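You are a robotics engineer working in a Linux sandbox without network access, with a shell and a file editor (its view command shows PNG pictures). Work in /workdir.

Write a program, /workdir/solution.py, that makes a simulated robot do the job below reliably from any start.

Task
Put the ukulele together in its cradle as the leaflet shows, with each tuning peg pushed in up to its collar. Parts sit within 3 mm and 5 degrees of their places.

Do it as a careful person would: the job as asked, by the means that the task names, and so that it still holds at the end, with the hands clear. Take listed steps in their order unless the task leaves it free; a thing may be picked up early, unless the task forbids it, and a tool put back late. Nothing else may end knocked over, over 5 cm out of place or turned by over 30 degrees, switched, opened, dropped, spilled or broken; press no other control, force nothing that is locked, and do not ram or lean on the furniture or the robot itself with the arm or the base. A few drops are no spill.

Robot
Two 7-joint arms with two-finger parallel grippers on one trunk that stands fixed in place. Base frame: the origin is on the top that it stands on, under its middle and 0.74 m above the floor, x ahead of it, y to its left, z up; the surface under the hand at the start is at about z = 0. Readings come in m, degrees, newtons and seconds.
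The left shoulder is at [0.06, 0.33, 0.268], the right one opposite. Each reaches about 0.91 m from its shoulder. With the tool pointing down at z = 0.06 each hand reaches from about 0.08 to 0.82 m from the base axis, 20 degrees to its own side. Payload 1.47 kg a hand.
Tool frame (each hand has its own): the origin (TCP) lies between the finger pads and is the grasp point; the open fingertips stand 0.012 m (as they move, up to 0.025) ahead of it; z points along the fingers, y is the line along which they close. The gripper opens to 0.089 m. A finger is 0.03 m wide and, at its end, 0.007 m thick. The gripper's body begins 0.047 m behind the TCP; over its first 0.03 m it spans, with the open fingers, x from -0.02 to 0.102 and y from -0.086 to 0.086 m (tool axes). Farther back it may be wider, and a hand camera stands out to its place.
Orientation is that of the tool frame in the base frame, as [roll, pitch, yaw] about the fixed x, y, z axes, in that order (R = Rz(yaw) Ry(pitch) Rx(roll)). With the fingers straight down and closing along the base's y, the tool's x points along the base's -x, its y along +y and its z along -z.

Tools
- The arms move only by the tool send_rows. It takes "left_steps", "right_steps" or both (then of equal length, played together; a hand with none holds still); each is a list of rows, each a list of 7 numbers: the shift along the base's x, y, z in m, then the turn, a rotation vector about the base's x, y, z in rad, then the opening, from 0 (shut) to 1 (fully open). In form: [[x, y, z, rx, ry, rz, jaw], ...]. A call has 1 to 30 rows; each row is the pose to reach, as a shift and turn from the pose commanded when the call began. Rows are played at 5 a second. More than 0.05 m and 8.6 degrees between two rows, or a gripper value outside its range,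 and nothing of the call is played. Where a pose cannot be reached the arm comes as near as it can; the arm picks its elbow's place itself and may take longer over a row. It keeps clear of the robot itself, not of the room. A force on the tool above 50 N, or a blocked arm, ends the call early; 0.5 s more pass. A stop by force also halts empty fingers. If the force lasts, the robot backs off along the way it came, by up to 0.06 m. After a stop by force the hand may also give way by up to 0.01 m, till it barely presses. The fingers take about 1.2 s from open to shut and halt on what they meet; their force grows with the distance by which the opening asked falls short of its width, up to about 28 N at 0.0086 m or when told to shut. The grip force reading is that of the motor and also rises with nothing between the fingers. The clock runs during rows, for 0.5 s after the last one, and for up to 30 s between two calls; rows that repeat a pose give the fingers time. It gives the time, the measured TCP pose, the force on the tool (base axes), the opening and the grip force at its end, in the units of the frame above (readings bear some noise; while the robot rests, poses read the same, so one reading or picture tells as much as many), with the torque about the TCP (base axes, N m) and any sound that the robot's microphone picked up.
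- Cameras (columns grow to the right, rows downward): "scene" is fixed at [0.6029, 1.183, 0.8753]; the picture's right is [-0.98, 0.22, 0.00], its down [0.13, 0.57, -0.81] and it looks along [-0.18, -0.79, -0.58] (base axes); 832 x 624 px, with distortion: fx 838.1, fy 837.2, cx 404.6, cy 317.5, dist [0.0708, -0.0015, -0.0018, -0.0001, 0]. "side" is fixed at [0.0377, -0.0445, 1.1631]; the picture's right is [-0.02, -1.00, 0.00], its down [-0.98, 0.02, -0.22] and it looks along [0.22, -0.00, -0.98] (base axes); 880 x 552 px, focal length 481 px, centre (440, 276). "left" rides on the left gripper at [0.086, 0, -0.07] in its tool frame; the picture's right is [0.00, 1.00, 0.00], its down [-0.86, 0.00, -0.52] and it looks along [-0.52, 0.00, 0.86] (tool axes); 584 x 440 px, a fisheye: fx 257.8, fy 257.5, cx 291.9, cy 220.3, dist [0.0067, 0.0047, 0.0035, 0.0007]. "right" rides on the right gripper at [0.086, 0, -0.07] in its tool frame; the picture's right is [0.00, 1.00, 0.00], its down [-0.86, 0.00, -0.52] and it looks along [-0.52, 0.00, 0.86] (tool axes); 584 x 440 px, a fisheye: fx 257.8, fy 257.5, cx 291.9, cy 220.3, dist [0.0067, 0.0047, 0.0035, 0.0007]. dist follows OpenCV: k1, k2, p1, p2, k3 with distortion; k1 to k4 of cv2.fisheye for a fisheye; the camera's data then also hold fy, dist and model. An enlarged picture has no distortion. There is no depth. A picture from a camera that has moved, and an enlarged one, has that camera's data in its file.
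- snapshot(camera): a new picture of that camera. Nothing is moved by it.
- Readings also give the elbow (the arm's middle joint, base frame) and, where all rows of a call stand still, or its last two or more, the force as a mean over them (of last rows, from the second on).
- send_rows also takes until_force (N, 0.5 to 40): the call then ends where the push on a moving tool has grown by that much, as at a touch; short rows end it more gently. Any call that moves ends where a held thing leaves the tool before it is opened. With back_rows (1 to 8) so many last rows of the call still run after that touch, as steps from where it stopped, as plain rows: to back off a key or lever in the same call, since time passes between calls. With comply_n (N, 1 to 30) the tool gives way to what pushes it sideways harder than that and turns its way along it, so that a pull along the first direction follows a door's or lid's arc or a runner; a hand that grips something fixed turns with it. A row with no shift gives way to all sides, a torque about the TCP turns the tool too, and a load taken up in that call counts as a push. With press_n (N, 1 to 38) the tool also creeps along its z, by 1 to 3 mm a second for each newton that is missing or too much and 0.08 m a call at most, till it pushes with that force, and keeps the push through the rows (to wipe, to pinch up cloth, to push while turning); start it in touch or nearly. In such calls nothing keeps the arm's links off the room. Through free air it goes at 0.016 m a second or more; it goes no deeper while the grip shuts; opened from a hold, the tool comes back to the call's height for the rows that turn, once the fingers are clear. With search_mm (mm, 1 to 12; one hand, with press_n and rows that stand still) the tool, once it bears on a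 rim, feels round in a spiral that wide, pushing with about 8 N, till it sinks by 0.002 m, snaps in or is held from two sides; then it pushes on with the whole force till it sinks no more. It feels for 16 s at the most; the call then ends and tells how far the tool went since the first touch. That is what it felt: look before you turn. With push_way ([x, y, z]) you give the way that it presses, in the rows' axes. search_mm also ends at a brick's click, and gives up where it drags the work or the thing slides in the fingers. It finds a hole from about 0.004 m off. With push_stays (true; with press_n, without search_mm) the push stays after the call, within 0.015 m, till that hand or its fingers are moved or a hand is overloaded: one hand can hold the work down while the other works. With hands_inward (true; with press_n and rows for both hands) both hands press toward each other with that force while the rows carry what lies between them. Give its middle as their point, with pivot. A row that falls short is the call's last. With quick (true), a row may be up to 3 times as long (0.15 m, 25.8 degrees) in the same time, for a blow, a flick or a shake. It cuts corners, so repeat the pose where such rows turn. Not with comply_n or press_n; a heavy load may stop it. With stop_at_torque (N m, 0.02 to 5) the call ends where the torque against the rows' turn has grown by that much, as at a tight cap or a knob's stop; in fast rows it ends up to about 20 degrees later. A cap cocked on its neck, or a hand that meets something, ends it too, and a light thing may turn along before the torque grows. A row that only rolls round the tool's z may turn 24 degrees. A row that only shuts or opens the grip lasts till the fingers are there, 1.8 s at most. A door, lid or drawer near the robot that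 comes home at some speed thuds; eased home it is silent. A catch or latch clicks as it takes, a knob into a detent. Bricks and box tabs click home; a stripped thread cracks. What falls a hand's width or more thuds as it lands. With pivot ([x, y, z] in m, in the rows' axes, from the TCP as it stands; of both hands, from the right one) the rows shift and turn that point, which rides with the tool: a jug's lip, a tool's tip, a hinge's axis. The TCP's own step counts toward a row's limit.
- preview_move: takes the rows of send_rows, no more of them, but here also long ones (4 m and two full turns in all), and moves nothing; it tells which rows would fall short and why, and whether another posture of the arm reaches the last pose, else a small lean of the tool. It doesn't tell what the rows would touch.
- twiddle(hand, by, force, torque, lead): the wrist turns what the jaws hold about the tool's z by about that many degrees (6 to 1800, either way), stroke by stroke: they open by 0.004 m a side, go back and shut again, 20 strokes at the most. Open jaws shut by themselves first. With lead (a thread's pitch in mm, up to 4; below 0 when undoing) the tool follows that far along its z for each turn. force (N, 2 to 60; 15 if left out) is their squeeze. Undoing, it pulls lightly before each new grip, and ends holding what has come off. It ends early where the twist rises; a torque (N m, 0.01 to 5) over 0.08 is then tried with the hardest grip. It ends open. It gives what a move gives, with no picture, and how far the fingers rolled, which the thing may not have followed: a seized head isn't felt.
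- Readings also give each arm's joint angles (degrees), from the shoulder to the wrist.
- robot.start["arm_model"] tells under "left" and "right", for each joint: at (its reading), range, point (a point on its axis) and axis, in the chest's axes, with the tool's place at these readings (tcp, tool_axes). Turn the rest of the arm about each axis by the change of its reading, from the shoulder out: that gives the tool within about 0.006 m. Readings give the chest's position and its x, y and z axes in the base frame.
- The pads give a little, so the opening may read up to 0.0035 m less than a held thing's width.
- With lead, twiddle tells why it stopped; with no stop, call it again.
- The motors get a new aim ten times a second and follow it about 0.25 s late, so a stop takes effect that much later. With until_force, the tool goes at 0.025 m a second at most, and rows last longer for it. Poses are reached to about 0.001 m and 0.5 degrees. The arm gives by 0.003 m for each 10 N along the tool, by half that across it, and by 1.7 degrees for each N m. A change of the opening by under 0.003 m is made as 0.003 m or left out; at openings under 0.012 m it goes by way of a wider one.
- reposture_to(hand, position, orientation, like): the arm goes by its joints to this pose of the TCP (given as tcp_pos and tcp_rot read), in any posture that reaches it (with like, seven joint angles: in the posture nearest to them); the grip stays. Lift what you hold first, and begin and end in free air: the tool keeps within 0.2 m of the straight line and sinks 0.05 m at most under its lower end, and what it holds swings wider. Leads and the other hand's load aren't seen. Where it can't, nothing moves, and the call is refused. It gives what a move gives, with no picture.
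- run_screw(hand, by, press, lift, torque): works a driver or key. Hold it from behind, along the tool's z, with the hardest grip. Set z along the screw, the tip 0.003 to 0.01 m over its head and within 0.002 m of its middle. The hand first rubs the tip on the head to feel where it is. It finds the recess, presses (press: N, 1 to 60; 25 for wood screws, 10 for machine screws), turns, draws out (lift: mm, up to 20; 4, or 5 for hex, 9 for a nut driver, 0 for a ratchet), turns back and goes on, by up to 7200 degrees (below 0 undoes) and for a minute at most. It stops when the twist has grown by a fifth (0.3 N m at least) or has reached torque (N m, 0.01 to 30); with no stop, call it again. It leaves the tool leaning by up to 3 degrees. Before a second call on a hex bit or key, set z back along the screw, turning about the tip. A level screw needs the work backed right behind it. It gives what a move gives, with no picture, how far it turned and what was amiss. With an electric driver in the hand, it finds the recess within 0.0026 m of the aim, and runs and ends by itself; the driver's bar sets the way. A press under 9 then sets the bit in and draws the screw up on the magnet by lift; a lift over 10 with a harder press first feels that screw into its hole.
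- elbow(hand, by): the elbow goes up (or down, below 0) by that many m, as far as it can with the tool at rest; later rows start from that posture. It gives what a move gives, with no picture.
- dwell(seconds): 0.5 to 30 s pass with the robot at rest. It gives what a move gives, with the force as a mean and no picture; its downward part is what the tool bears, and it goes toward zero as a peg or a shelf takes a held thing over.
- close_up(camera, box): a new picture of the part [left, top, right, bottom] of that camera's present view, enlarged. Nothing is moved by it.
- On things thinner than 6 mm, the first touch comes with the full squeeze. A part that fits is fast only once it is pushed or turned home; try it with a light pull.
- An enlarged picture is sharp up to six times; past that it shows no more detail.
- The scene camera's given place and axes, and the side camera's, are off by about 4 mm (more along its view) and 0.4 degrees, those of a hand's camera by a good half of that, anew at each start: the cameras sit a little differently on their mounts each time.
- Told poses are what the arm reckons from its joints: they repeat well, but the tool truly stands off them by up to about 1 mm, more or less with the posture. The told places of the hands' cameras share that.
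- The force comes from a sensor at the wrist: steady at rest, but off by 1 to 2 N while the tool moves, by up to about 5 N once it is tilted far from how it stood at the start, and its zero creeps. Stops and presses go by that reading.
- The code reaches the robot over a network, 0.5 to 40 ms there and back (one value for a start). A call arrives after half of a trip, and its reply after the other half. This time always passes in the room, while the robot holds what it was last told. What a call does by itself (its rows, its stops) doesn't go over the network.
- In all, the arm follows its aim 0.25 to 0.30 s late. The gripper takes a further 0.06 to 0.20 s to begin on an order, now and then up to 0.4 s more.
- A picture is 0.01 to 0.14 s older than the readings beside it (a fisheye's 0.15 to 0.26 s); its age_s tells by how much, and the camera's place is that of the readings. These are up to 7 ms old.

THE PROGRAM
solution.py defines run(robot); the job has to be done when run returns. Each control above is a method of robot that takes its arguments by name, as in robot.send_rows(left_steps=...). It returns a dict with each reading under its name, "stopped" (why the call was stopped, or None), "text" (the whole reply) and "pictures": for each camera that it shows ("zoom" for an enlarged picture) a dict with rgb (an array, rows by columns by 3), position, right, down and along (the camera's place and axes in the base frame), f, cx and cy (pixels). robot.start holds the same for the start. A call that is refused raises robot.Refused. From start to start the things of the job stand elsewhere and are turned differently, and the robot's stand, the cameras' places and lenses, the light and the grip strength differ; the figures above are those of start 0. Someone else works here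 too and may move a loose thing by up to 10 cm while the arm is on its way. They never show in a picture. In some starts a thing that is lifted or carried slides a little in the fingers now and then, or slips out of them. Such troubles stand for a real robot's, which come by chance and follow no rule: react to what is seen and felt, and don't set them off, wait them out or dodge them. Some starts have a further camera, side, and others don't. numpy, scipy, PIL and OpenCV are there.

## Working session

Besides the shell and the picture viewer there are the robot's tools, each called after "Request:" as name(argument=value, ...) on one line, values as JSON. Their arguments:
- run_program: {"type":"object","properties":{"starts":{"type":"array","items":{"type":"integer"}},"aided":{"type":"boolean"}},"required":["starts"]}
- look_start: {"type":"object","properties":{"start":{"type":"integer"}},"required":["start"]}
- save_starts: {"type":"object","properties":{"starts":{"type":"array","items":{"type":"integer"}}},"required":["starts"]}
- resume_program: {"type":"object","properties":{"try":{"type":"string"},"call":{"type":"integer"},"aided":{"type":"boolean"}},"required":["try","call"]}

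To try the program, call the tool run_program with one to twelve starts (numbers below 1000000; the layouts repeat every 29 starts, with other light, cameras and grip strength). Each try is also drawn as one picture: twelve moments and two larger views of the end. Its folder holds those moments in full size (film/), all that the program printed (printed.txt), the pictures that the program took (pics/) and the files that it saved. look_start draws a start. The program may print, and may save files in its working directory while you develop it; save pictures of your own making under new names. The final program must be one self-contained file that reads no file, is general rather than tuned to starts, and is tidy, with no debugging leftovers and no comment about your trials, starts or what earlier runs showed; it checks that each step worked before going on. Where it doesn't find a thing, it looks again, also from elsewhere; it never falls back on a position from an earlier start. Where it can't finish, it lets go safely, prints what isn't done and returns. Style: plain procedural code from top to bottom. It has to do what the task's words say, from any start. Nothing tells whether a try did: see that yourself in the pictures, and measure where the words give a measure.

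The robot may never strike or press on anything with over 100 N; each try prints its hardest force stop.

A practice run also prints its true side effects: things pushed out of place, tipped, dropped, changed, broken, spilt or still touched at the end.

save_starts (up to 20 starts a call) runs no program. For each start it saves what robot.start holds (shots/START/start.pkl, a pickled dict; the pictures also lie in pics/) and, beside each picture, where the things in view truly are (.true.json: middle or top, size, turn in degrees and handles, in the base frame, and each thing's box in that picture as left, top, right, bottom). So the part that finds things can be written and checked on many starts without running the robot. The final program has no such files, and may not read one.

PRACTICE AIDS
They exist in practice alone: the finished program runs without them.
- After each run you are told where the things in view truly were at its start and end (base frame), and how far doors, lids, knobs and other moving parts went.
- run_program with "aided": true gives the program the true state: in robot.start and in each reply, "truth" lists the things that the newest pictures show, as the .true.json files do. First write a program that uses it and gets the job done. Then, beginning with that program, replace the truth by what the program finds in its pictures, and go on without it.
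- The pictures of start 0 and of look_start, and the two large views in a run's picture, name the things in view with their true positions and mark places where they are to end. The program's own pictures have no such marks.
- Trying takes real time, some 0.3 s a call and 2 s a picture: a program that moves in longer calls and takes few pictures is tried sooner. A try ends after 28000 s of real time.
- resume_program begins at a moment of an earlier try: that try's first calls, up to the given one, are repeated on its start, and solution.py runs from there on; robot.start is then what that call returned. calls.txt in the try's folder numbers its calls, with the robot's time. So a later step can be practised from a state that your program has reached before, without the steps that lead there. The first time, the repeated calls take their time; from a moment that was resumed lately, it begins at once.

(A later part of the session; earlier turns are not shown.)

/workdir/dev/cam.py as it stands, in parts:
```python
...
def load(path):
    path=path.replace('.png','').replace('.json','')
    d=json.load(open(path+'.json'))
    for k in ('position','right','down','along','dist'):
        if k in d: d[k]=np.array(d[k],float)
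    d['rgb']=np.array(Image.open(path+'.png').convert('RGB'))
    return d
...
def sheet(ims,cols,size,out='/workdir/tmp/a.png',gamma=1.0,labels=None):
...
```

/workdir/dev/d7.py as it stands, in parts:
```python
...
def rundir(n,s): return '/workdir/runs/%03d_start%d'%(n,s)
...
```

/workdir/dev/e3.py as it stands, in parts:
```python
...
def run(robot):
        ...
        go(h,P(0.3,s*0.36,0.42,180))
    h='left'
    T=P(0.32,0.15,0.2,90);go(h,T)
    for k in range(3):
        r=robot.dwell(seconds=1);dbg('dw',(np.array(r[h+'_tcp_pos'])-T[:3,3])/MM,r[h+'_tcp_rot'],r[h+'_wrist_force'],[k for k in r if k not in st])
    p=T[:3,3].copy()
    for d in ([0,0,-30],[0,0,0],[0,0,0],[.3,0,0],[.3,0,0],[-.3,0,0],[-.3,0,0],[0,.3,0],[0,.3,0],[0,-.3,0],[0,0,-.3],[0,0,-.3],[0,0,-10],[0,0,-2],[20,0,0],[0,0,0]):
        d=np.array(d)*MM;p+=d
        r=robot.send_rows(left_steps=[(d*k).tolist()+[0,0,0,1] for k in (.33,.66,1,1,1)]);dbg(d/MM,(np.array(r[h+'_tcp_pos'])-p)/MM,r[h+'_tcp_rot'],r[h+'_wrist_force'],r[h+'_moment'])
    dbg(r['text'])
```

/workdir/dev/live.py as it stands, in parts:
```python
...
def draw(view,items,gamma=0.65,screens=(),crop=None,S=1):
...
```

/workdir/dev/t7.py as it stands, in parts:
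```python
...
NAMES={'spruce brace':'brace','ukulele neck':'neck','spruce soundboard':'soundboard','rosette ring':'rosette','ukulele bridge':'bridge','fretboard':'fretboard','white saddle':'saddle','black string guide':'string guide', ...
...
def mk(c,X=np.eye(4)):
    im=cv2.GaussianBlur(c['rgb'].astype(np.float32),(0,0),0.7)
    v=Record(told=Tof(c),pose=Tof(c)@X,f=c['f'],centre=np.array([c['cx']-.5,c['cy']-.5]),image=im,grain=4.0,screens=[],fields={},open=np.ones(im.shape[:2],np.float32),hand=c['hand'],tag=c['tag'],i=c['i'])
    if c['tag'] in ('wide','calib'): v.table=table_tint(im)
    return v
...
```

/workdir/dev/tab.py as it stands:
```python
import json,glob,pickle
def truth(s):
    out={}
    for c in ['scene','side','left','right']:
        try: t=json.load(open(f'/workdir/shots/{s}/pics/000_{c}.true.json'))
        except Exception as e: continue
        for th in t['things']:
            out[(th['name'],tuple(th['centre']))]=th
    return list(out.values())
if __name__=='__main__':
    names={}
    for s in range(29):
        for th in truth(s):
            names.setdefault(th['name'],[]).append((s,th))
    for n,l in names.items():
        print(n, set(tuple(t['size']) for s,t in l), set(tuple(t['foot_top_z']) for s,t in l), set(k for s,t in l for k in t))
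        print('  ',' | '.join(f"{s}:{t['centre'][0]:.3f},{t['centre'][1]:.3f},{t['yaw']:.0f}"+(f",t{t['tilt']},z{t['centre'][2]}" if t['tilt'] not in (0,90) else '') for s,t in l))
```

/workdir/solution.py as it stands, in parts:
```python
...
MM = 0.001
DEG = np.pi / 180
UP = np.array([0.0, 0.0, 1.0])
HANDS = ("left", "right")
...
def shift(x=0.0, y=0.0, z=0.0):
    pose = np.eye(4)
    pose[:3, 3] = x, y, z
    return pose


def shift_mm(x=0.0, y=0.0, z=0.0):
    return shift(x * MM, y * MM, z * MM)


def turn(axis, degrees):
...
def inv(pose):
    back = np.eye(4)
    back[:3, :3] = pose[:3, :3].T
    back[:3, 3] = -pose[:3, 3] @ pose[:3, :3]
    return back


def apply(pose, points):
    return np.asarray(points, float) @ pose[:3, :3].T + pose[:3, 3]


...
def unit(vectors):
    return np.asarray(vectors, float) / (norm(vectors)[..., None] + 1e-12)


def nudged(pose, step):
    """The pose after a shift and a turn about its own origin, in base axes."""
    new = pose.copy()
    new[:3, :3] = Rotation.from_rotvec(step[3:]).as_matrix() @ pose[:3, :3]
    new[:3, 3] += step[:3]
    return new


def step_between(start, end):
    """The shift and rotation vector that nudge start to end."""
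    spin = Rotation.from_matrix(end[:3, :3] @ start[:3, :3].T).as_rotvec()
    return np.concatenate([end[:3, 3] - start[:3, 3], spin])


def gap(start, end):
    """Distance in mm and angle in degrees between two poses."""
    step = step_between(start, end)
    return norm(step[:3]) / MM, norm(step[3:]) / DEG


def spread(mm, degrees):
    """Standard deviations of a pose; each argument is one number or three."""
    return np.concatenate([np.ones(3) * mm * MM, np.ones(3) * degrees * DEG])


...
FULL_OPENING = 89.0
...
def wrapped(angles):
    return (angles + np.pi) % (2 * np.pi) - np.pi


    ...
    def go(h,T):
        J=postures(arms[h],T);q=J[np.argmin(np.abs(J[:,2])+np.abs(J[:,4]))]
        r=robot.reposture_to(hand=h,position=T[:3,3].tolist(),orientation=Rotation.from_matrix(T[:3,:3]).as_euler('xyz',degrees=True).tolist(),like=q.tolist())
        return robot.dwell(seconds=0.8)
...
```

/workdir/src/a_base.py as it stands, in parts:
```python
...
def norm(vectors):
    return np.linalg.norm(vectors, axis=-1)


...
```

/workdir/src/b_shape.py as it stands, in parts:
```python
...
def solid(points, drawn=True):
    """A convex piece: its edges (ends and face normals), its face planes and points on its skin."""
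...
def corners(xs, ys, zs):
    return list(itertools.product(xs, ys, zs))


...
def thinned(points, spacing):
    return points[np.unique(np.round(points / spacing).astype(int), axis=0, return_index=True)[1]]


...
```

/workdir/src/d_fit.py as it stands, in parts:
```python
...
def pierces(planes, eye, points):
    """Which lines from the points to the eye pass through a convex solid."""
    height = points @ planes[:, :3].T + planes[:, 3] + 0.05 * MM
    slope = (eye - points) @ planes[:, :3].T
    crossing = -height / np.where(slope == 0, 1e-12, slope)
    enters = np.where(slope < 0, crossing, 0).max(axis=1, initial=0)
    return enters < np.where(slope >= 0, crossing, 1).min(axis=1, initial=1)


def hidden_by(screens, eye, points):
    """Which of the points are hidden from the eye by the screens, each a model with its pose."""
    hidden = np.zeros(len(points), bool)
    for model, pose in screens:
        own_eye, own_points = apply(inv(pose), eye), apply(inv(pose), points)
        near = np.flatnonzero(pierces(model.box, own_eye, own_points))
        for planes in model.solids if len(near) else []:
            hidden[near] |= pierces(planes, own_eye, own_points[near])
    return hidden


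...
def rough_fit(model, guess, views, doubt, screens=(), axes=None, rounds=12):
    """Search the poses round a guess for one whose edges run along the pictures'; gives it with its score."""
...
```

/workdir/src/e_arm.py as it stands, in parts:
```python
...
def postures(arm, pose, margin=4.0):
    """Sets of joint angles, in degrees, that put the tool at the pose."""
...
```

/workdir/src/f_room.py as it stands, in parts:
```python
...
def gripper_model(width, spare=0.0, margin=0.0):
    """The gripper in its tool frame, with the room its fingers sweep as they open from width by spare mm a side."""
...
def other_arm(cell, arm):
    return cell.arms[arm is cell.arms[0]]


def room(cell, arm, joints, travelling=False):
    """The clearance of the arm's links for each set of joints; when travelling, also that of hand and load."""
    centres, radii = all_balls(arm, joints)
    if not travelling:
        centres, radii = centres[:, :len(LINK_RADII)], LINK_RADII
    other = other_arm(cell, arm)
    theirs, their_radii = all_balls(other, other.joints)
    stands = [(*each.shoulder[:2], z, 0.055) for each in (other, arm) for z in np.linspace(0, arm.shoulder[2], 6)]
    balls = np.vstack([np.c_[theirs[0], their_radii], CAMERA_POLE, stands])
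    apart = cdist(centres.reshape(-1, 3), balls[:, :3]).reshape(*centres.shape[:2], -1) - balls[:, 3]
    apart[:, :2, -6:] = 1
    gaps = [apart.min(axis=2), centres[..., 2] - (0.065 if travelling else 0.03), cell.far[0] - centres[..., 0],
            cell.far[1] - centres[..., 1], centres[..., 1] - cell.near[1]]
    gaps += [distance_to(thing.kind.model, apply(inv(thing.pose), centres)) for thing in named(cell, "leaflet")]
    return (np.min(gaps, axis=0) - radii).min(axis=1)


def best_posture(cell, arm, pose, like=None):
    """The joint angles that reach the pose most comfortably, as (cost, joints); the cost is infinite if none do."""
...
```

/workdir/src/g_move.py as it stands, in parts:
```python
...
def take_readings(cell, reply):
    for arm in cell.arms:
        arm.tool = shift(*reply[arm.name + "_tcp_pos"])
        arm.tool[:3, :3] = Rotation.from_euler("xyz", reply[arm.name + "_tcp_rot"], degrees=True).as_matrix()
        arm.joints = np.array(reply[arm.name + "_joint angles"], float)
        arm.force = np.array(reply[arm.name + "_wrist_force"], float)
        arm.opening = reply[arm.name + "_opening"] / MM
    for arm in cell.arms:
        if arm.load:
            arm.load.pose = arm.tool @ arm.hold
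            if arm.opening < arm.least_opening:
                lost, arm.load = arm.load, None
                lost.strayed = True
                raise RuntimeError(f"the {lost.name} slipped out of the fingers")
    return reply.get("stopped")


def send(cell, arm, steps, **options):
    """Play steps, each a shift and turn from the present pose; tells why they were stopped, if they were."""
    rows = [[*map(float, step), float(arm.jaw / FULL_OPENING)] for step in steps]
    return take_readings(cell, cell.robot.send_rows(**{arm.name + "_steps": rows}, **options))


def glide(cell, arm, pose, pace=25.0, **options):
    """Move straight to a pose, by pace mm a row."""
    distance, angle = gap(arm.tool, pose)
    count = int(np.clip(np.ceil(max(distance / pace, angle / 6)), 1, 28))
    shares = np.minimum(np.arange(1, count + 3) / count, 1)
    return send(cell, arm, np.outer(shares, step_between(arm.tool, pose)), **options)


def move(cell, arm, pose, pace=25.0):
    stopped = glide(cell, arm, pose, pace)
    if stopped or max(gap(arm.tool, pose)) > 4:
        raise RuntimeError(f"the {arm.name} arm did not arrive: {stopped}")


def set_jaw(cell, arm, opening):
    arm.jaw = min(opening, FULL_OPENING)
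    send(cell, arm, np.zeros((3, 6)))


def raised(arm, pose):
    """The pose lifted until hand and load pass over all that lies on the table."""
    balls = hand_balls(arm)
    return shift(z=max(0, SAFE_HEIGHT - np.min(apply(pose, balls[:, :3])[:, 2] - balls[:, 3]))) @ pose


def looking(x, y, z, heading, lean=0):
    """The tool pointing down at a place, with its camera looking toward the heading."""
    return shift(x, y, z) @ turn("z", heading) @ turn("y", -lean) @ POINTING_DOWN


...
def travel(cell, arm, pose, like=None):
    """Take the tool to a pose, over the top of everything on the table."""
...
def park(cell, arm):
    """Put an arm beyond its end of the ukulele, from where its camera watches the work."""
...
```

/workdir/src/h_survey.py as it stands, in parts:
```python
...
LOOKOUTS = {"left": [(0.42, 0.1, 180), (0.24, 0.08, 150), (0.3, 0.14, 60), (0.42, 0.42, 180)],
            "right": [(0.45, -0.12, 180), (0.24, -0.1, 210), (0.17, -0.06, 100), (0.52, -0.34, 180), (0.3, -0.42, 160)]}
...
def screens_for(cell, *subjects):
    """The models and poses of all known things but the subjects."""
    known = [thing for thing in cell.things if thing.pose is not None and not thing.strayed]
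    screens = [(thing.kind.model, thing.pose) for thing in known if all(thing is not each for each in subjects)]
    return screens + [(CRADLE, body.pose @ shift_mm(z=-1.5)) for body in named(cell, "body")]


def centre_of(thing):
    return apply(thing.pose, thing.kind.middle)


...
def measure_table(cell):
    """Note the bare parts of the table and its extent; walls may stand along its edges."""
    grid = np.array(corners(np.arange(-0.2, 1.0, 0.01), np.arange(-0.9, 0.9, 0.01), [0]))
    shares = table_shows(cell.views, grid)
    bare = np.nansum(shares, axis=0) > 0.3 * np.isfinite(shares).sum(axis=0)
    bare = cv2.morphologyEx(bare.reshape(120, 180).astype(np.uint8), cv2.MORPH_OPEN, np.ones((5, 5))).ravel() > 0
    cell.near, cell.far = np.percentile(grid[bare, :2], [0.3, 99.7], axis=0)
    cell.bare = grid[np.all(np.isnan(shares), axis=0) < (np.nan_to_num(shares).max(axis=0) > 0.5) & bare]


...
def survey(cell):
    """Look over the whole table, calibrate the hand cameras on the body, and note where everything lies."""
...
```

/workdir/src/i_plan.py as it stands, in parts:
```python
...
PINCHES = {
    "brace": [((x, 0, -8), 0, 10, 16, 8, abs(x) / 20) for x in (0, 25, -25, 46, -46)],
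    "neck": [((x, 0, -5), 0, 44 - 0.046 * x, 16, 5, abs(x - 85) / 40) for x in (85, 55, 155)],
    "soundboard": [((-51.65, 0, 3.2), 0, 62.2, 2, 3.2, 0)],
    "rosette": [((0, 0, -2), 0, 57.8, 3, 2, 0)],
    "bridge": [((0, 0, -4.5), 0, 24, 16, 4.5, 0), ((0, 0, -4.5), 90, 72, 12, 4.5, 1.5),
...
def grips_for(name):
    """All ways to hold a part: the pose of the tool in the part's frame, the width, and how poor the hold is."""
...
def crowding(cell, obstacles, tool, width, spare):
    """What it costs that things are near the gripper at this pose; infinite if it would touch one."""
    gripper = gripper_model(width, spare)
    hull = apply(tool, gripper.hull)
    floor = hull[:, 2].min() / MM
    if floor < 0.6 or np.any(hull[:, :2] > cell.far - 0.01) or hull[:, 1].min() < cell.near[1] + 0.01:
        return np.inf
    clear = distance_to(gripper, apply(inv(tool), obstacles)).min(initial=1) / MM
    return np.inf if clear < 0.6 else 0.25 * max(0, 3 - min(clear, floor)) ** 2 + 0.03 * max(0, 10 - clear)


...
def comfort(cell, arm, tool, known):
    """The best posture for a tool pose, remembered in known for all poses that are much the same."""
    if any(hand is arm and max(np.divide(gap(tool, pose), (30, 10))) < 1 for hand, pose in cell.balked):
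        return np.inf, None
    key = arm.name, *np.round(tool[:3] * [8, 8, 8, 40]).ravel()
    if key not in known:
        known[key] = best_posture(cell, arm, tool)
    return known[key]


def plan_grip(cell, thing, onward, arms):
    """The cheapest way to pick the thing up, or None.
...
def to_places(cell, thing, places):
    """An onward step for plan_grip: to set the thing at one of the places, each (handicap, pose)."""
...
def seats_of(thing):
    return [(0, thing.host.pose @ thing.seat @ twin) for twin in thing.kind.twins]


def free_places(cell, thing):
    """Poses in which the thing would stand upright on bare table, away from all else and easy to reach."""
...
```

```bash
cd /workdir && python3 - <<'E'
s=open('/workdir/src/i_plan.py').read()
s=s.replace('''        known[key] = best_posture(cell, arm, tool)
''','''        cost, joints = best_posture(cell, arm, tool)
        known[key] = cost + 0.4 * (gap(arm.tool, tool)[1] > 20 or gap(arm.tool, tool)[0] > 120), joints
''')
open('/workdir/src/i_plan.py','w').write(s)
E
cat > src/j_pick.py <<'E'
# ---------------------------------------------------------------- picking up

SURE = 0.42


def refit(cell, thing, views, doubt, axes=None):
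    """The thing's pose as the views show it near where it was thought to be, with the fit's score."""
    model, screens = thing.kind.model, screens_for(cell, thing)
    starts = thing.pose, rough_fit(model, thing.pose, views, doubt, screens, axes)[0]
    fits = [fit(model, thing.pose, views, doubt, 1.5, screens, axes, start) for start in starts]
    return max(fits, key=lambda entry: entry[1])


def lying_flat(kind, pose):
    """The nearest pose in which a thing lies flat on the table."""
    upmost = pose[:3, np.argmax(np.abs(pose[2, :3]))]
    level = nudged(pose, np.r_[0, 0, 0, np.cross(upmost * np.sign(upmost[2]), UP)])
    return shift(z=-apply(level, kind.hull)[:, 2].min()) @ level


def locate(cell, thing, views):
    pose, score = refit(cell, thing, views, spread(3, (8, 8, 5) if thing.kind.size < 0.1 else 3))
    flat = lying_flat(thing.kind, pose)
    if gap(pose, flat)[0] < 4 and gap(pose, flat)[1] < 12 and thing.name != "peg":
        flat, flat_score = fit(thing.kind.model, flat, views, spread((3, 3, 0.3), (0.05, 0.05, 5)), 2,
                               screens_for(cell, thing))
        if flat_score > score - 0.05:
            pose, score = flat, flat_score
    dbg("locate", thing.name, score, pstr(pose), "moved", gap(thing.pose, pose))
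    dbg_show("locate", views, thing.kind.model, pose, screens_for(cell, thing))
    if score < SURE:
        thing.strayed = True
        raise RuntimeError(f"the {thing.name} is not where it was seen")
    thing.pose = pose


def hover_over(tool):
    return shift(z=0.025) @ tool @ shift(z=-0.03)


def inspect(cell, thing, plan):
    """Measure a lying thing from two places on the way to its grip."""
    arm, near = plan.arm, hover_over(plan.tool)
    park(cell, other_arm(cell, arm))
    set_jaw(cell, arm, FULL_OPENING)
    asides = [raised(arm, near @ shift(x, y, -0.03)) for x, y in ((0, 0.07), (0, -0.07), (-0.07, 0), (0.05, 0), (0, 0))]
    roomy = []
    for pose in asides:
        cost, joints = best_posture(cell, arm, pose, plan.joints)
        roomy.append(min(room(cell, arm, joints, True)[0], 0.02) if cost < np.inf else -1)
    travel(cell, arm, asides[np.argmax(roomy)], plan.joints)
    views = [picture(cell, arm, apply(thing.pose, thing.kind.hull))]
    move(cell, arm, raised(arm, near))
    move(cell, arm, near)
    locate(cell, thing, views + [picture(cell, arm, apply(thing.pose, thing.kind.hull))])


def vantage(cell, point, heading=None):
    """A comfortable way to point a tool down at a place, its camera looking as nearly as may be toward the heading."""
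    best = Record(cost=np.inf)
    for arm, turning, lean in itertools.product(cell.arms, range(0, 360, 30), (0, 20, -20)):
        tool = looking(*point, turning, lean)
        cost, joints = best_posture(cell, arm, raised(arm, hover_over(tool)))
        cost += abs(lean) / 20 + (0 if heading is None else 2 * abs(wrapped((turning - heading) * DEG)))
        if cost < best.cost and room(cell, arm, joints, True)[0] > 0.015:
            best = Record(cost=cost, arm=arm, joints=joints, tool=shift(z=-0.025) @ raised(arm, hover_over(tool)) @ shift(z=0.03))
    if best.cost == np.inf:
        raise RuntimeError("no arm can look there")
    return best


def settle(cell, arm, pose, tolerance=0.2):
    """Correct the tool's pose until the readings agree with it."""
    for _ in range(4):
        distance, angle = gap(arm.tool, pose)
        if distance < tolerance and angle < tolerance:
            break
        glide(cell, arm, pose)
    dbg("settled", _, step_between(pose, arm.tool) / spread(1, 1))


def grasp(cell, thing, plan):
    arm, width = plan.arm, plan.grip.width
    closing = plan.tool[:3, 1]
    above = shift(*0.022 * unit(UP - closing * closing[2])) @ plan.tool
    set_jaw(cell, arm, width + 2 * plan.spare)
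    move(cell, arm, above)
    settle(cell, arm, above, 0.5)
    glide(cell, arm, plan.tool, 2.5, until_force=6)
    if gap(arm.tool, plan.tool)[0] > 2:
        cell.balked.append((arm, plan.tool))
        glide(cell, arm, above)
        raise RuntimeError(f"the fingers met something beside the {thing.name}")
    settle(cell, arm, plan.tool, 0.5)
    set_jaw(cell, arm, 0)
    send(cell, arm, np.zeros((3, 6)))
    dbg("grasped", arm.opening, width, arm.force)
    if not width - 4.5 < arm.opening < width + 2 or arm.opening < 1:
        set_jaw(cell, arm, width + 2 * plan.spare)
        move(cell, arm, above)
        raise RuntimeError(f"the fingers missed the {thing.name}")
    thing.pose = thing.pose @ plan.twin
    slide = step_between(inv(plan.grip.tool), inv(arm.tool) @ thing.pose)
    arm.load, arm.hold = thing, shift(slide[0], 0, slide[2]) @ inv(plan.grip.tool)
    arm.least_opening = max(arm.opening - 6, arm.opening / 2)
    move(cell, arm, shift(z=0.03) @ arm.tool, 6)


def release(cell, arm):
    """Open the fingers a little and draw them up."""
    arm.load = None
    set_jaw(cell, arm, max(arm.opening + 7, 13))
    move(cell, arm, shift(z=0.02) @ arm.tool @ shift(z=-0.02), 8)


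def set_down(cell, arm, pose, joints):
    """Stand the load on the table at the pose, and let go."""
    tool = pose @ inv(arm.hold)
    travel(cell, arm, shift(z=0.02) @ tool, joints)
    glide(cell, arm, shift(z=-0.003) @ tool, 1, until_force=3)
    release(cell, arm)


def choose_grip(cell, thing, aside):
    """A grip that takes the thing to its seat, or failing that (or if it is to go aside) to a free place."""
    plan = None if aside else plan_grip(cell, thing, to_places(cell, thing, seats_of(thing)), cell.arms)
    if plan:
        plan.direct = True
    if not plan or plan.cost > 8:
        detour = plan_grip(cell, thing, to_places(cell, thing, free_places(cell, thing)), cell.arms)
        if detour and (not plan or detour.cost + 2.5 < plan.cost):
            plan, detour.direct = detour, False
    dbg("plan", thing.name, *([plan.arm.name, plan.direct, plan.cost, plan.grip.cost, plan.grip.width, plan.spare, pstr(plan.grip.tool), plan.joints.round()] if plan else []))
    return plan


def pick_up(cell, thing, aside=False):
    """Look closely at the thing, and take it as soon as the best grip is the one that the hand hovers over."""
    looked = None
    for _ in range(4):
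        plan = choose_grip(cell, thing, aside)
        if looked and not plan:
            break
        if looked and plan.arm is looked.arm and max(np.divide(gap(plan.tool, looked.tool), (40, 20))) < 1:
            grasp(cell, thing, plan)
            return plan
        looked = plan or vantage(cell, centre_of(thing))
        inspect(cell, thing, looked)
    raise RuntimeError(f"there is no grip on the {thing.name}")


E
cat > src/k_fit.py <<'E'
# ---------------------------------------------------------------- fitting a part

def sight_seat(cell, arm, thing, doubt):
    """Measure a part and its seat in the same pictures, from this hand and from the watching one."""
    host, seat = thing.host, thing.host.pose @ thing.seat
    points = np.vstack([apply(thing.pose, thing.kind.hull), apply(seat, thing.kind.hull),
                        apply(seat, np.array(corners(both(32), both(32), [0])) * MM)])
    own, other = picture(cell, arm, points), picture(cell, other_arm(cell, arm), points)
    (seen, score), (watched, watch_score) = (refit(cell, host, [view], spread((1.5, 1.5, 0.5), (0.15, 0.15, 0.5)))
                                             for view in (own, other))
    other.pose = seen @ inv(watched) @ other.pose
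    views = [own, other] if watch_score > SURE else [own]
    pose, part_score = refit(cell, thing, views, doubt, arm.tool)
    dbg("sight", thing.name, "scores", score, watch_score, part_score, "host", step_between(host.pose, seen) / spread(1, 1), "part", step_between(inv(arm.tool) @ thing.pose, inv(arm.tool) @ pose) / spread(1, 1))
    dbg_show("host", [own, other], host.kind.model, seen, screens_for(cell, host))
    dbg_show("part", [own, other], thing.kind.model, pose, screens_for(cell, thing))
    seat = min((seen @ thing.seat @ twin for twin in thing.kind.twins), key=lambda twin: gap(twin, pose)[1])
    return pose, part_score, seat


def insert(cell, arm, thing, goal):
    way = goal.pose[:3, 0] if thing.name == "peg" else -UP

    def tool_at(seat, out):
        return shift(*-way * out * MM) @ seat @ inv(arm.hold)

    def still_out():
        return (seat - thing.pose)[:3, 3] @ way / MM

    seat = goal.pose
    travel(cell, arm, shift(z=0.03) @ tool_at(seat, thing.depth + 6), goal.joints)
    for out in (None, thing.depth + 5):
        if out:
            move(cell, arm, tool_at(seat, out), 10)
        pose, score, seat = sight_seat(cell, arm, thing, spread((2, 0.5, 1), (0.5, 2, 0.5)))
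        arm.hold = inv(arm.tool) @ pose
    settle(cell, arm, tool_at(seat, thing.depth + 2))
    rest = arm.force
    for k in range(3):
        glide(cell, arm, tool_at(seat, -8), 1, until_force=4)
        dbg("fed", still_out(), arm.force - rest, step_between(seat, thing.pose) / spread(1, 1))
        if still_out() < thing.depth - 2:
            break
        turns = np.linspace(0, 6 * np.pi, 28)
        across = np.outer(np.cos(turns), seat[:3, 1]) + np.outer(np.sin(turns), np.cross(way, seat[:3, 1]))
        steps = np.c_[across * (np.linspace(0.3, 1.2 + 0.6 * k, 28) * MM)[:, None], np.zeros((28, 3))]
        send(cell, arm, np.vstack([steps, np.zeros((2, 6))]), press_n=4, push_way=way.tolist())
        dbg("wiggled", still_out(), arm.force - rest, step_between(seat, thing.pose) / spread(1, 1))
    for force in (5, 12, 22, 35):
        send(cell, arm, np.zeros((12, 6)), press_n=force, push_way=way.tolist())
        dbg("pressed", force, still_out(), arm.force - rest)
    send(cell, arm, np.zeros((10, 6)), press_n=2, push_way=way.tolist())
    dbg("eased", still_out(), arm.force - rest)
    release(cell, arm)
    set_jaw(cell, arm, FULL_OPENING)
    thing.pose = seat
    pose, score, seat = sight_seat(cell, arm, thing, spread(3, 3))
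    dbg("RESULT", thing.name, score, step_between(np.eye(4), inv(seat) @ pose) / spread(1, 1))
    thing.pose = thing.host.pose @ thing.seat


E
cat > src/m_run.py <<'E'
# ---------------------------------------------------------------- the job

# The steps of the leaflet: the part, what it goes into, its pose there, and how deep it goes in (mm).
STEPS = [
    ("brace", "body", shift_mm(-19.7, 0, -3) @ turn("z", 90), 16),
    ("neck", "body", shift_mm(120.15, 0, 3.35), 36),
    ("soundboard", "body", shift_mm(0, 0, 3.3), 6.7),
    ("rosette", "soundboard", shift_mm(45.16, 0, 4), 8),
    ("bridge", "soundboard", shift_mm(-51.65, 0, 9) @ turn("z", 90), 8.4),
    ("saddle", "bridge", shift_mm(0, 0, 10), 6),
    ("string guide", "neck", shift_mm(175.7, 0, 9) @ turn("z", 90), 7),
    ("fretboard", "neck", shift_mm(71, 0, 5.4), 5.8),
] + [("peg", "neck", shift_mm(x, 28.05 * side, -14.5) @ turn("z", -90 * side), 26.5)
     for side in both(1) for x in (216.4, 261.2)]


def new_cell(robot):
    """Everything that the program knows about the robot and the table."""
    arms = []
    for name in HANDS:
        model = robot.start["arm_model"][name]
        sign = np.sign(model["axis"][0][2])
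        arms.append(Record(name=name, signs=np.array([sign, 1] * 3 + [sign]), limits=np.array(model["range"]),
                           shoulder=np.add(model["point"][0], robot.start["chest position"]),
                           mount=np.eye(4), jaw=FULL_OPENING, load=None, table=None))
    things = [Record(name=name, kind=KINDS[name], pose=None, strayed=False, host=None)
              for name in ("leaflet", "body", "rack", "holder")]
    for name, host, seat, depth in STEPS:
        host = next(thing for thing in things if thing.name == host)
        things.append(Record(name=name, kind=KINDS[name], pose=None, strayed=False, host=host, seat=seat,
                             depth=depth, fitted=False))
    cell = Record(robot=robot, arms=arms, things=things, views=[], balked=[],
                  near=np.array([-0.1, -0.55]), far=np.array([0.7, 0.7]))
    take_readings(cell, robot.start)
    return cell


def run(robot):
    cell = new_cell(robot)
    survey(cell)
    for thing in [thing for thing in cell.things if thing.host]:
        for attempt in range(3):
            try:
                plan = pick_up(cell, thing)
                if not plan.direct:
                    set_down(cell, plan.arm, plan.goal.pose, plan.goal.joints)
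                    continue
                insert(cell, plan.arm, thing, plan.goal)
                break
            except (RuntimeError, robot.Refused) as trouble:
                dbg("TROUBLE", trouble)
                if any(arm.load for arm in cell.arms):
                    return
E
cat > dev/logger.py <<'E'


# development wrapper
import pickle as _pk, time as _time, traceback as _tb
_LOG, _TXT, _SHOW = [], [], []


def _fmt(x):
    if isinstance(x, (np.ndarray, float, np.floating)) or (isinstance(x, tuple) and x and isinstance(x[0], (float, np.floating))):
        return str(np.round(x, 2).tolist()).replace(', ', ' ')
    return str(x)


def dbg(*a):
    _TXT.append('[%d] ' % (len(_LOG) - 1) + ' '.join(map(_fmt, a)))


def dbg_show(tag, views, model, pose, screens):
    names = {id(k.model): n for n, k in KINDS.items()}; names[id(CRADLE)] = 'cradle'
    _SHOW.append((len(_LOG) - 1, tag, [(v.call, v.pose.copy()) for v in views], names[id(model)], pose, [(names[id(m)], p) for m, p in screens]))


def pstr(T):
    return _fmt(T[:3, 3] / MM) + _fmt(Rotation.from_matrix(T[:3, :3]).as_euler('xyz', degrees=True))


_picture = picture


def picture(*a, **k):
    v = _picture(*a, **k); v.call = len(_LOG) - 1
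    return v


class _Proxy:
    def __init__(self, robot):
        self._r = robot; self.start = robot.start; self.Refused = robot.Refused
        _LOG.append(('start', {}, {k: v for k, v in robot.start.items() if k != 'pictures'}))

    def __getattr__(self, name):
        def call(**kw):
            try:
                r = getattr(self._r, name)(**kw)
            except self._r.Refused as e:
                _LOG.append((name, kw, {'refused': str(e)})); dbg('REFUSED', name, e); raise
            _LOG.append((name, kw, {k: v for k, v in r.items() if k != 'pictures'}))
            if name != 'close_up':
                for l in r['text'].split('\n'):
                    if not l.startswith(('clock:', 'left_', 'right_', 'chest ')): dbg('SAYS', l[:170])
            return r
        return call


_run = run


def run(robot):
    t0 = _time.time(); c0 = _time.process_time()
    try:
        _run(_Proxy(robot))
    except Exception:
        dbg(_tb.format_exc()); raise
    finally:
        dbg('real', _time.time() - t0, 'cpu', _time.process_time() - c0)
        _pk.dump(_LOG, open('log.pkl', 'wb')); _pk.dump(_SHOW, open('show.pkl', 'wb')); open('dbg.txt', 'w').write('\n'.join(_TXT) + '\n')
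E
cat > dev/build.sh <<'E'
#!/bin/bash
# build.sh [final]: concatenates src/ into solution.py; the dev build keeps dbg lines and adds the logger
cd /workdir
if [ "$1" = final ]; then cat src/*.py | grep -vE '^\s*dbg(_show)?\(' > solution.py; else cat src/*.py dev/logger.py > solution.py; fi
python3 -m py_compile solution.py && rm -rf __pycache__ && wc -l solution.py
E
chmod +x dev/build.sh; dev/build.sh
cat > dev/show.py <<'E'
# show.py run start call[:tag] ... : draws the fits logged at these calls
from t7 import *
def loadview(n,s,call,pose,_c={}):
    d=rundir(n,s)
    if d not in _c:
        L=pickle.load(open(d+'/log.pkl','rb'));F=sorted(glob.glob(d+'/pics/*_zoom.png'),key=lambda f:int(f.split('/')[-1].split('_')[0]))
        _c[d]=L,dict(zip([i for i,(name,kw,r) in enumerate(L) if name=='close_up' and 'refused' not in r],F))
    L,F=_c[d];c=load(F[call]);c.update(hand=L[call][1]['camera'],tag='wide',i=call);v=mk(c)
    if pose is not None: v.pose=pose
    r=[x[2] for x in L[:call+1] if 'left_tcp_pos' in x[2]][-1];v.tools={}
    for h in HANDS:
        T=shift(*r[h+'_tcp_pos']);T[:3,:3]=Rotation.from_euler('xyz',r[h+'_tcp_rot'],degrees=True).as_matrix();v.tools[h]=T
        v.screens.append((gripper_model(round(r[h+'_opening']*1e3),0,2),T))
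    return v
def entries(n,s):
    M=lambda a:CRADLE if a=='cradle' else KINDS[a].model
    for call,tag,vs,name,pose,scr in pickle.load(open(rundir(n,s)+'/show.pkl','rb')):
        yield Record(call=call,tag=tag,name=name,model=M(name),pose=pose,screens=[(M(a),p) for a,p in scr],views=lambda vs=vs:[loadview(n,s,c,p) for c,p in vs])
if __name__=='__main__':
    n=int(sys.argv[1]);ims=[];lab=[]
    for a in sys.argv[2:]:
        s,calls=a.split(':');s=int(s);E=list(entries(n,s))
        for c in calls.split(','):
            raw=c.endswith('r');c=int(c.rstrip('r'));e=[x for x in E if x.call==c]
            for v in (e[0].views() if e else [loadview(n,s,c,None)]):
                ims.append(draw(v,[] if raw else [(x.model,x.pose) for x in e],screens=[(x.model,x.pose) for x in e]+([q for q in e[0].screens if all(q[0] is not x.model for x in e)] if e else [])));lab.append(f'{s}:{v.i}')
    k=len(ims);sheet(ims,min(k,3) if k<=6 else 4 if k<=12 else 6,500 if k<=6 else 400 if k<=12 else 300,labels=lab)
E
python3 -c "
import time;t=time.time()
exec(open('solution.py').read());print(time.time()-t)
for n in PINCHES: t=time.time();print(n,len(grips_for(n)),round(time.time()-t,1),end='; ')
t=time.time();gripper_model(10,3);print(time.time()-t)"
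```

```text
1507 solution.py
3.248789072036743
brace 3460 0.1; neck 2076 0.1; soundboard 724 0.0; rosette 720 0.0; bridge 4202 0.2; saddle 2820 0.1; string guide 2804 0.1; fretboard 3440 0.1; peg 2920 0.1; 0.08917951583862305
```

Request:
run_program(starts=[43], aided=true)

```text
start 43: the program crashed; ended at 44 s after 36 calls; force stops 0; side effects: none; picture: runs/008_start43/film.png
truly, at the start (base frame, m): spruce brace middle [0.13, -0.103, 0.008], turned -40.0 degrees; ukulele neck middle [0.475, -0.097, 0.03], turned -90.0 degrees; spruce soundboard middle [0.327, 0.538, 0.017], turned 139.0 degrees; rosette ring middle [0.195, -0.287, 0.006], turned 117.0 degrees; ukulele bridge middle [0.394, -0.187, 0.005], turned -169.0 degrees; fretboard middle [0.48, 0.209, 0.017], turned -90.0 degrees; white saddle middle [0.206, 0.102, 0.012], turned -69.0 degrees; black string guide middle [0.16, 0.019, 0.008], turned 58.0 degrees; tuning peg middle [0.314, -0.332, 0.02], turned -90.0 degrees; tuning peg middle [0.394, -0.332, 0.02], turned -90.0 degrees; tuning peg middle [0.314, -0.388, 0.02], turned -90.0 degrees; tuning peg middle [0.386, -0.372, 0.011], turned -91.0 degrees; leaflet middle [0.65, -0.016, 0.133], turned -94.0 degrees; ukulele body middle [0.32, 0.18, 0.034], turned -90.0 degrees
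truly, at the end (base frame, m): spruce brace middle [0.13, -0.103, 0.008], turned -40.0 degrees; ukulele neck middle [0.475, -0.097, 0.03], turned -90.0 degrees; spruce soundboard middle [0.327, 0.538, 0.017], turned 139.0 degrees; rosette ring middle [0.195, -0.287, 0.006], turned 117.0 degrees; ukulele bridge middle [0.394, -0.187, 0.005], turned -169.0 degrees; fretboard middle [0.48, 0.209, 0.017], turned -90.0 degrees; white saddle middle [0.206, 0.102, 0.012], turned -69.0 degrees; black string guide middle [0.16, 0.019, 0.008], turned 58.0 degrees; tuning peg middle [0.314, -0.332, 0.02], turned -90.0 degrees; tuning peg middle [0.394, -0.332, 0.02], turned -90.0 degrees; tuning peg middle [0.314, -0.388, 0.02], turned -90.0 degrees; tuning peg middle [0.386, -0.372, 0.011], turned -91.0 degrees
Traceback (most recent call last):
  File "solution.py", line 1502, in run
    _run(_Proxy(robot))
    ~~~~^^^^^^^^^^^^^^^
  File "solution.py", line 1429, in run
    survey(cell)
    ~~~~~~^^^^^^
  File "solution.py", line 1010, in survey
    body = named(cell, "body")[0]
           ~~~~~~~~~~~~~~~~~~~^^^
IndexError: list index out of range
```

```bash
cd /workdir && head -20 runs/008_start43/dbg.txt | cut -c1-220; wc -l src/*; cd dev; python3 show.py 8 43:4,8,12,16,20,24,28,32,36
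```

```text
[3] SAYS left joints allow a turn about the tool's z of: [210.0, -140.0]
[7] SAYS left joints allow a turn about the tool's z of: [270.0, -210.0]
[11] SAYS left joints allow a turn about the tool's z of: [170.0, -340.0]
[15] SAYS left joints allow a turn about the tool's z of: [170.0, -200.0]
[19] SAYS right joints allow a turn about the tool's z of: [140.0, -200.0]
[23] SAYS right joints allow a turn about the tool's z of: [210.0, -270.0]
[27] SAYS right joints allow a turn about the tool's z of: [90.0, -360.0]
[31] SAYS right joints allow a turn about the tool's z of: [170.0, -170.0]
[35] SAYS right joints allow a turn about the tool's z of: [270.0, -270.0]
[36] table [-0.06 -0.57] [0.77 0.65]
[36] found leaflet []
[36] found body []
[36] Traceback (most recent call last):
  File "solution.py", line 1502, in run
    _run(_Proxy(robot))
    ~~~~^^^^^^^^^^^^^^^
  File "solution.py", line 1429, in run
    survey(cell)
    ~~~~~~^^^^^^
  File "solution.py", line 1010, in survey
   90 src/a_base.py
   80 src/b_shape.py
  122 src/c_parts.py
   52 src/c_parts2.py
  158 src/d_fit.py
  142 src/d_look.py
   52 src/e_arm.py
  106 src/f_room.py
  129 src/g_move.py
   83 src/h_survey.py
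  163 src/i_plan.py
  151 src/j_pick.py
   61 src/k_fit.py
   53 src/m_run.py
 1442 total
```

```bash
cd /workdir && python3 - <<'E'
s=open('src/d_fit.py').read()
s=s.replace('''    """Which lines from the points to the eye pass through a convex solid."""''','''    """Which lines from the points to the eye pass through a convex solid."""''')
s=s.replace('''            hidden[near] |= pierces(planes, own_eye, own_points[near])
''','''            if np.max(planes[:, :3] @ own_eye + planes[:, 3]) > 0:
                hidden[near] |= pierces(planes, own_eye, own_points[near])
''')
open('src/d_fit.py','w').write(s)
s=open('dev/logger.py').read()
s=s.replace("'chest ')","'chest ', 'left joints', 'right joints')")
open('dev/logger.py','w').write(s)
E
dev/build.sh
```

```text
1508 solution.py
```

Request:
run_program(starts=[43], aided=true)

```text
start 43: the program crashed; ended at 71 s after 52 calls; force stops 0; side effects: none; picture: runs/009_start43/film.png
truly, at the start (base frame, m): spruce brace middle [0.13, -0.103, 0.008], turned -40.0 degrees; ukulele neck middle [0.475, -0.097, 0.03], turned -90.0 degrees; spruce soundboard middle [0.327, 0.538, 0.017], turned 139.0 degrees; rosette ring middle [0.195, -0.287, 0.006], turned 117.0 degrees; ukulele bridge middle [0.394, -0.187, 0.005], turned -169.0 degrees; fretboard middle [0.48, 0.209, 0.017], turned -90.0 degrees; white saddle middle [0.206, 0.102, 0.012], turned -69.0 degrees; black string guide middle [0.16, 0.019, 0.008], turned 58.0 degrees; tuning peg middle [0.314, -0.332, 0.02], turned -90.0 degrees; tuning peg middle [0.394, -0.332, 0.02], turned -90.0 degrees; tuning peg middle [0.314, -0.388, 0.02], turned -90.0 degrees; tuning peg middle [0.386, -0.372, 0.011], turned -91.0 degrees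; leaflet middle [0.65, -0.016, 0.133], turned -94.0 degrees; ukulele body middle [0.32, 0.18, 0.034], turned -90.0 degrees
truly, at the end (base frame, m): spruce brace middle [0.13, -0.103, 0.008], turned -40.0 degrees; ukulele neck middle [0.475, -0.097, 0.03], turned -90.0 degrees; spruce soundboard middle [0.327, 0.538, 0.017], turned 139.0 degrees; rosette ring middle [0.195, -0.287, 0.006], turned 117.0 degrees; ukulele bridge middle [0.394, -0.187, 0.005], turned -169.0 degrees; fretboard middle [0.48, 0.209, 0.017], turned -90.0 degrees; white saddle middle [0.206, 0.102, 0.012], turned -69.0 degrees; black string guide middle [0.16, 0.019, 0.008], turned 58.0 degrees; tuning peg middle [0.314, -0.332, 0.02], turned -90.0 degrees; tuning peg middle [0.394, -0.332, 0.02], turned -90.0 degrees; tuning peg middle [0.314, -0.388, 0.02], turned -90.0 degrees; tuning peg middle [0.386, -0.372, 0.011], turned -91.0 degrees; ukulele body middle [0.32, 0.18, 0.034], turned -90.0 degrees; leaflet middle [0.65, -0.016, 0.133], turned -94.0 degrees
Traceback (most recent call last):
  File "solution.py", line 1503, in run
    _run(_Proxy(robot))
    ~~~~^^^^^^^^^^^^^^^
  File "solution.py", line 1430, in run
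    survey(cell)
    ~~~~~~^^^^^^
  File "solution.py", line 1013, in survey
    calibrate_cameras(cell, body)
    ~~~~~~~~~~~~~~~~~^^^^^^^^^^^^
  File "solution.py", line 980, in calibrate_cameras
    park(cell, other_arm(cell, arm))
    ~~~~^^^^^^^^^^^^^^^^^^^^^^^^^^^^
  File "solution.py", line 907, in park
    travel(cell, arm, pose)
    ~~~~~~^^^^^^^^^^^^^^^^^
  File "solution.py", line 887, in travel
    raise RuntimeError(f"the {arm.name} arm cannot reach")
RuntimeError: the left arm cannot reach
```

```bash
cd /workdir; cut -c1-190 runs/009_start43/dbg.txt | head -150
```

```text
[36] table [-0.06 -0.57] [0.77 0.65]
[36] found leaflet [(0.79, [650.0, -17.0, 132.0]), (0.5, [642.0, 26.0, 140.0])]
[36] found body [(0.59, [322.0, 182.0, 31.0]), (0.11, [317.0, 159.0, 33.0])]
[52] calibrated left 0.88 [0.87 1.85 2.08][-0.23 -0.18 -0.27] [319.29 180.19 60.16][0.02 -0.04 -89.95]
[52] Traceback (most recent call last):
  File "solution.py", line 1503, in run
    _run(_Proxy(robot))
    ~~~~^^^^^^^^^^^^^^^
  File "solution.py", line 1430, in run
    survey(cell)
    ~~~~~~^^^^^^
  File "solution.py", line 1013, in survey
    calibrate_cameras(cell, body)
    ~~~~~~~~~~~~~~~~~^^^^^^^^^^^^
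  File "solution.py", line 980, in calibrate_cameras
    park(cell, other_arm(cell, arm))
    ~~~~^^^^^^^^^^^^^^^^^^^^^^^^^^^^
  File "solution.py", line 907, in park
    travel(cell, arm, pose)
    ~~~~~~^^^^^^^^^^^^^^^^^
  File "solution.py", line 887, in travel
    raise RuntimeError(f"the {arm.name} arm cannot reach")
RuntimeError: the left arm cannot reach

[52] real 49.94 cpu 4.83
```

```bash
cd /workdir && python3 - <<'E'
s=open('src/f_room.py').read()
s=s.replace(''' cell.far[0] - centres[..., 0],
            cell.far[1] - centres[..., 1], centres[..., 1] - cell.near[1]]''','''
            cell.far[0] - centres[..., 0], centres[..., 1] - cell.near[1]]''')
open('src/f_room.py','w').write(s)
s=open('src/i_plan.py').read()
s=s.replace("np.any(hull[:, :2] > cell.far - 0.01)","hull[:, 0].max() > cell.far[0] - 0.01")
open('src/i_plan.py','w').write(s)
s=open('src/h_survey.py').read()
s=s.replace("walls may stand along its edges","walls stand along its far and right edges")
open('src/h_survey.py','w').write(s)
E
cat > dev/mock.py <<'E'
# kinematic stand-in for the robot, with perfect vision: checks planning on all layouts.  mock.py half [layouts] [-v]
from t7 import *
from tab import truth
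import time,traceback
VERB='-v' in sys.argv
OUT=[]
def dbg(*a):
    t=' '.join(str(np.round(x,2).tolist()) if isinstance(x,(np.ndarray,float)) else str(x) for x in a)
    if VERB: print(t[:200])
    if a[0]=='plan' and len(a)>2: OUT.append(f"{a[1][:3]}:{a[2][0]}{'' if a[3] in (True,'seat') else '*'+str(a[3])[:1]}{a[4]:.0f}")
    elif a[0] in ('TROUBLE','plan'): OUT.append('<'+t+'>')
def dbg_show(*a): pass
class Refused(Exception): pass
class Mock:
    Refused=Refused
    def __init__(s,n):
        s.start=pickle.load(open(f'/workdir/shots/{n}/start.pkl','rb'));s.r={k:v for k,v in s.start.items() if k.startswith(HANDS)};s.n=0;s.held={}
    def put(s,h,T,q):
        s.r[h+'_tcp_pos']=T[:3,3].tolist();s.r[h+'_tcp_rot']=Rotation.from_matrix(T[:3,:3]).as_euler('xyz',degrees=True);s.r[h+'_joint angles']=q
    def arm(s,h): return s.cell.arms[HANDS.index(h)]
    def dwell(s,**k): s.n+=1;return dict(s.r)
    def reposture_to(s,hand,position,orientation,like):
        s.n+=1;T=shift(*position);T[:3,:3]=Rotation.from_euler('xyz',orientation,degrees=True).as_matrix();s.put(hand,T,like);return dict(s.r)
    def send_rows(s,**k):
        s.n+=1;h='left' if 'left_steps' in k else 'right';a=s.arm(h);R=np.array(k[h+'_steps']);assert len(R)<=30
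        d=np.diff(np.vstack([np.zeros(7),R]),axis=0);assert norm(d[:,:3]).max()<=.05 and norm(d[:,3:6]).max()<=8.6*DEG
        T=nudged(a.tool,R[-1,:6]);ld=a.load
        if ld is not None and 'until_force' in k:
            P=T@a.hold;S=min((p for _,p in seats_of(ld)),key=lambda p:gap(p,P)[1]);w=S[:3,0] if ld.name=='peg' else -UP;o=(P-S)[:3,3]@w
            if gap(S,P)[0]<15 and o>0: T=shift(*-w*o)@T
            T=shift(z=max(0,-apply(P,ld.kind.hull)[:,2].min()))@T
        J=postures(a,T,0);st=None
        if not len(J) or norm(J-a.joints).min()>90: st='mock: falls short'
        else: s.put(h,T,J[norm(J-a.joints).argmin()])
        s.r[h+'_opening']=R[-1,6]*.089 if R[-1,6]>0 else s.held.get(h,0)*1e-3
        if R[-1,6]>0: s.held.pop(h,None)
        return dict(s.r,stopped=st)
def true_pose(t):
    n=NAMES[t['name']];k=KINDS[n];yaw=t['yaw']+(90 if n in('brace','bridge','saddle','string guide','peg') else 0);R=turn('z',yaw)
    if n in('saddle','string guide','brace') and t['tilt']>60: R=R@turn('x',90)
    if n=='leaflet': return shift(*t['centre'][:2])@R@shift(0,-.0965)
    return shift(*t['centre'])@R@shift(*-k.middle)
def survey(cell):
    cell.robot.cell=cell;tr=truth(LAY);b=[t for t in tr if t['name']=='ukulele body'][0]['centre']
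    for arm in cell.arms:
        for x,y,hd in LOOKOUTS[arm.name]: travel(cell,arm,looking(x,y,.42,hd))
    for t in tr:
        th=[x for x in cell.things if x.name==NAMES[t['name']] and x.pose is None]
        if th: th[0].pose=true_pose(t)
    for x in cell.things:
        if x.name=='rack': x.pose=shift(b[0]+.035,b[1]-.54,.0045)
        if x.name=='holder': x.pose=shift(b[0]-.0855,b[1]-.2305,.012)@turn('z',-90)
        if x.name=='body': x.pose=shift(b[0],b[1],.06)@turn('z',-90)
    cell.things=[x for x in cell.things if x.pose is not None]
    cell.near=np.array([-.06,b[1]-.755]);cell.far=np.array([b[0]+.45,b[1]+.47])
    g=np.array(corners(np.arange(-6,int(cell.far[0]*100))/100,np.arange(int(cell.near[1]*100),int(cell.far[1]*100))/100,[0]))
    occ=np.vstack([apply(p,thinned(m.skin,.008)) for m,p in screens_for(cell)]+[corners([b[0]+.155],np.arange(b[1]-.42,b[1]+.12,.005),[0])])
    from scipy.spatial import cKDTree
    cell.bare=g[(cKDTree(occ[:,:2]).query(g[:,:2])[0]>.008)&(cdist(g[:,:2],[(0,0),(.06,.33),(.06,-.33)]).min(1)>.065)]
def picture(*a,**k): return None
def locate(*a,**k): pass
def clutter(*a): return 0
def sight_seat(cell,arm,thing,*a,**k): return thing.pose,.8,min((p for _,p in seats_of(thing)),key=lambda p:gap(p,thing.pose)[1])
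_set_jaw=set_jaw
def set_jaw(cell,arm,opening):
    f=sys._getframe(1).f_locals
    if opening==0 and 'width' in f: cell.robot.held[arm.name]=f['width']
    _set_jaw(cell,arm,opening)
if os.path.exists('/workdir/dev/mock_extra.py'): exec(open('/workdir/dev/mock_extra.py').read())
if __name__=='__main__':
  lays=[int(a) for a in sys.argv[2:] if a.isdigit()] or range(29)
  for LAY in lays[int(sys.argv[1])::2]:
    OUT.clear();t0=time.time();m=Mock(LAY)
    try: run(m)
    except Exception: print(traceback.format_exc()[-600:])
    print(LAY,f'{time.time()-t0:.0f}s',m.n,' '.join(k for k,_ in itertools.groupby(OUT))[:420],flush=True)
E
cd dev; (timeout 500 python3 mock.py 0 14 0 12 10 & timeout 500 python3 mock.py 1 14 0 12 10; wait) 2>&1 | tail -40
```

```text
                                                        ~~~~~^^^
  File "/workdir/dev/mock.py", line 20, in arm
    def arm(s,h): return s.cell.arms[HANDS.index(h)]
                         ^^^^^^
AttributeError: 'Mock' object has no attribute 'cell'. Did you mean: 'dwell'?

0 0s 3 
ell, cell.robot.send_rows(**{arm.name + "_steps": rows}, **options))
                               ~~~~~~~~~~~~~~~~~~~~^^^^^^^^^^^^^^^^^^^^^^^^^^^^^^^^^^^^^^^^^^
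  File "/workdir/dev/mock.py", line 25, in send_rows
    s.n+=1;h='left' if 'left_steps' in k else 'right';a=s.arm(h);R=np.array(k[h+'_steps']);assert len(R)<=30
                                                        ~~~~~^^^
  File "/workdir/dev/mock.py", line 20, in arm
    def arm(s,h): return s.cell.arms[HANDS.index(h)]
                         ^^^^^^
AttributeError: 'Mock' object has no attribute 'cell'. Did you mean: 'dwell'?

10 0s 3 
ell, cell.robot.send_rows(**{arm.name + "_steps": rows}, **options))
                               ~~~~~~~~~~~~~~~~~~~~^^^^^^^^^^^^^^^^^^^^^^^^^^^^^^^^^^^^^^^^^^
  File "/workdir/dev/mock.py", line 25, in send_rows
    s.n+=1;h='left' if 'left_steps' in k else 'right';a=s.arm(h);R=np.array(k[h+'_steps']);assert len(R)<=30
                                                        ~~~~~^^^
  File "/workdir/dev/mock.py", line 20, in arm
    def arm(s,h): return s.cell.arms[HANDS.index(h)]
                         ^^^^^^
AttributeError: 'Mock' object has no attribute 'cell'. Did you mean: 'dwell'?

14 0s 3 
ell, cell.robot.send_rows(**{arm.name + "_steps": rows}, **options))
                               ~~~~~~~~~~~~~~~~~~~~^^^^^^^^^^^^^^^^^^^^^^^^^^^^^^^^^^^^^^^^^^
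  File "/workdir/dev/mock.py", line 25, in send_rows
    s.n+=1;h='left' if 'left_steps' in k else 'right';a=s.arm(h);R=np.array(k[h+'_steps']);assert len(R)<=30
                                                        ~~~~~^^^
  File "/workdir/dev/mock.py", line 20, in arm
    def arm(s,h): return s.cell.arms[HANDS.index(h)]
                         ^^^^^^
AttributeError: 'Mock' object has no attribute 'cell'. Did you mean: 'dwell'?

12 0s 3 
```

```bash
cd /workdir/dev; sed -i "s#^from tab import truth#from tab import truth\nfor _f in sorted(glob.glob('/workdir/src/[e-z]*.py')): exec(compile(open(_f).read(),_f,'exec'))#" mock.py; cat > mk.sh <<'E'
#!/bin/bash
cd /workdir/dev; (timeout 560 python3 mock.py 0 "$@" & timeout 560 python3 mock.py 1 "$@"; wait) 2>&1 | tail -40
E
chmod +x mk.sh; ./mk.sh 14 0
```

```text
14 120s 318 bra:l4 nec:l2 nec:l1 sou:l4 ros:r*F6 <TROUBLE the right arm has no clear way> ros:r6 <TROUBLE the right arm has no clear way> ros:r6 <TROUBLE the right arm has no clear way> bri:r4 sad:r4 sad:r3 str:r6 str:r5 fre:r3 peg:r6 peg:r5 peg:r4 peg:r8 <TROUBLE the right arm has no clear way> peg:r8 <TROUBLE the right arm has no clear way> peg:r8 <TROUBLE the right arm has no clear way>
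0 193s 393 <plan brace> <TROUBLE there is no grip on the brace> <plan brace> <TROUBLE there is no grip on the brace> <plan brace> <TROUBLE there is no grip on the brace> nec:l2 nec:l1 sou:r5 sou:r2 ros:r7 <TROUBLE the right arm has no clear way> ros:r7 <TROUBLE the right arm has no clear way> ros:r7 <TROUBLE the right arm has no clear way> <plan bridge> <TROUBLE there is no grip on the bridge> <plan bridge> <TROUBLE there is no
```

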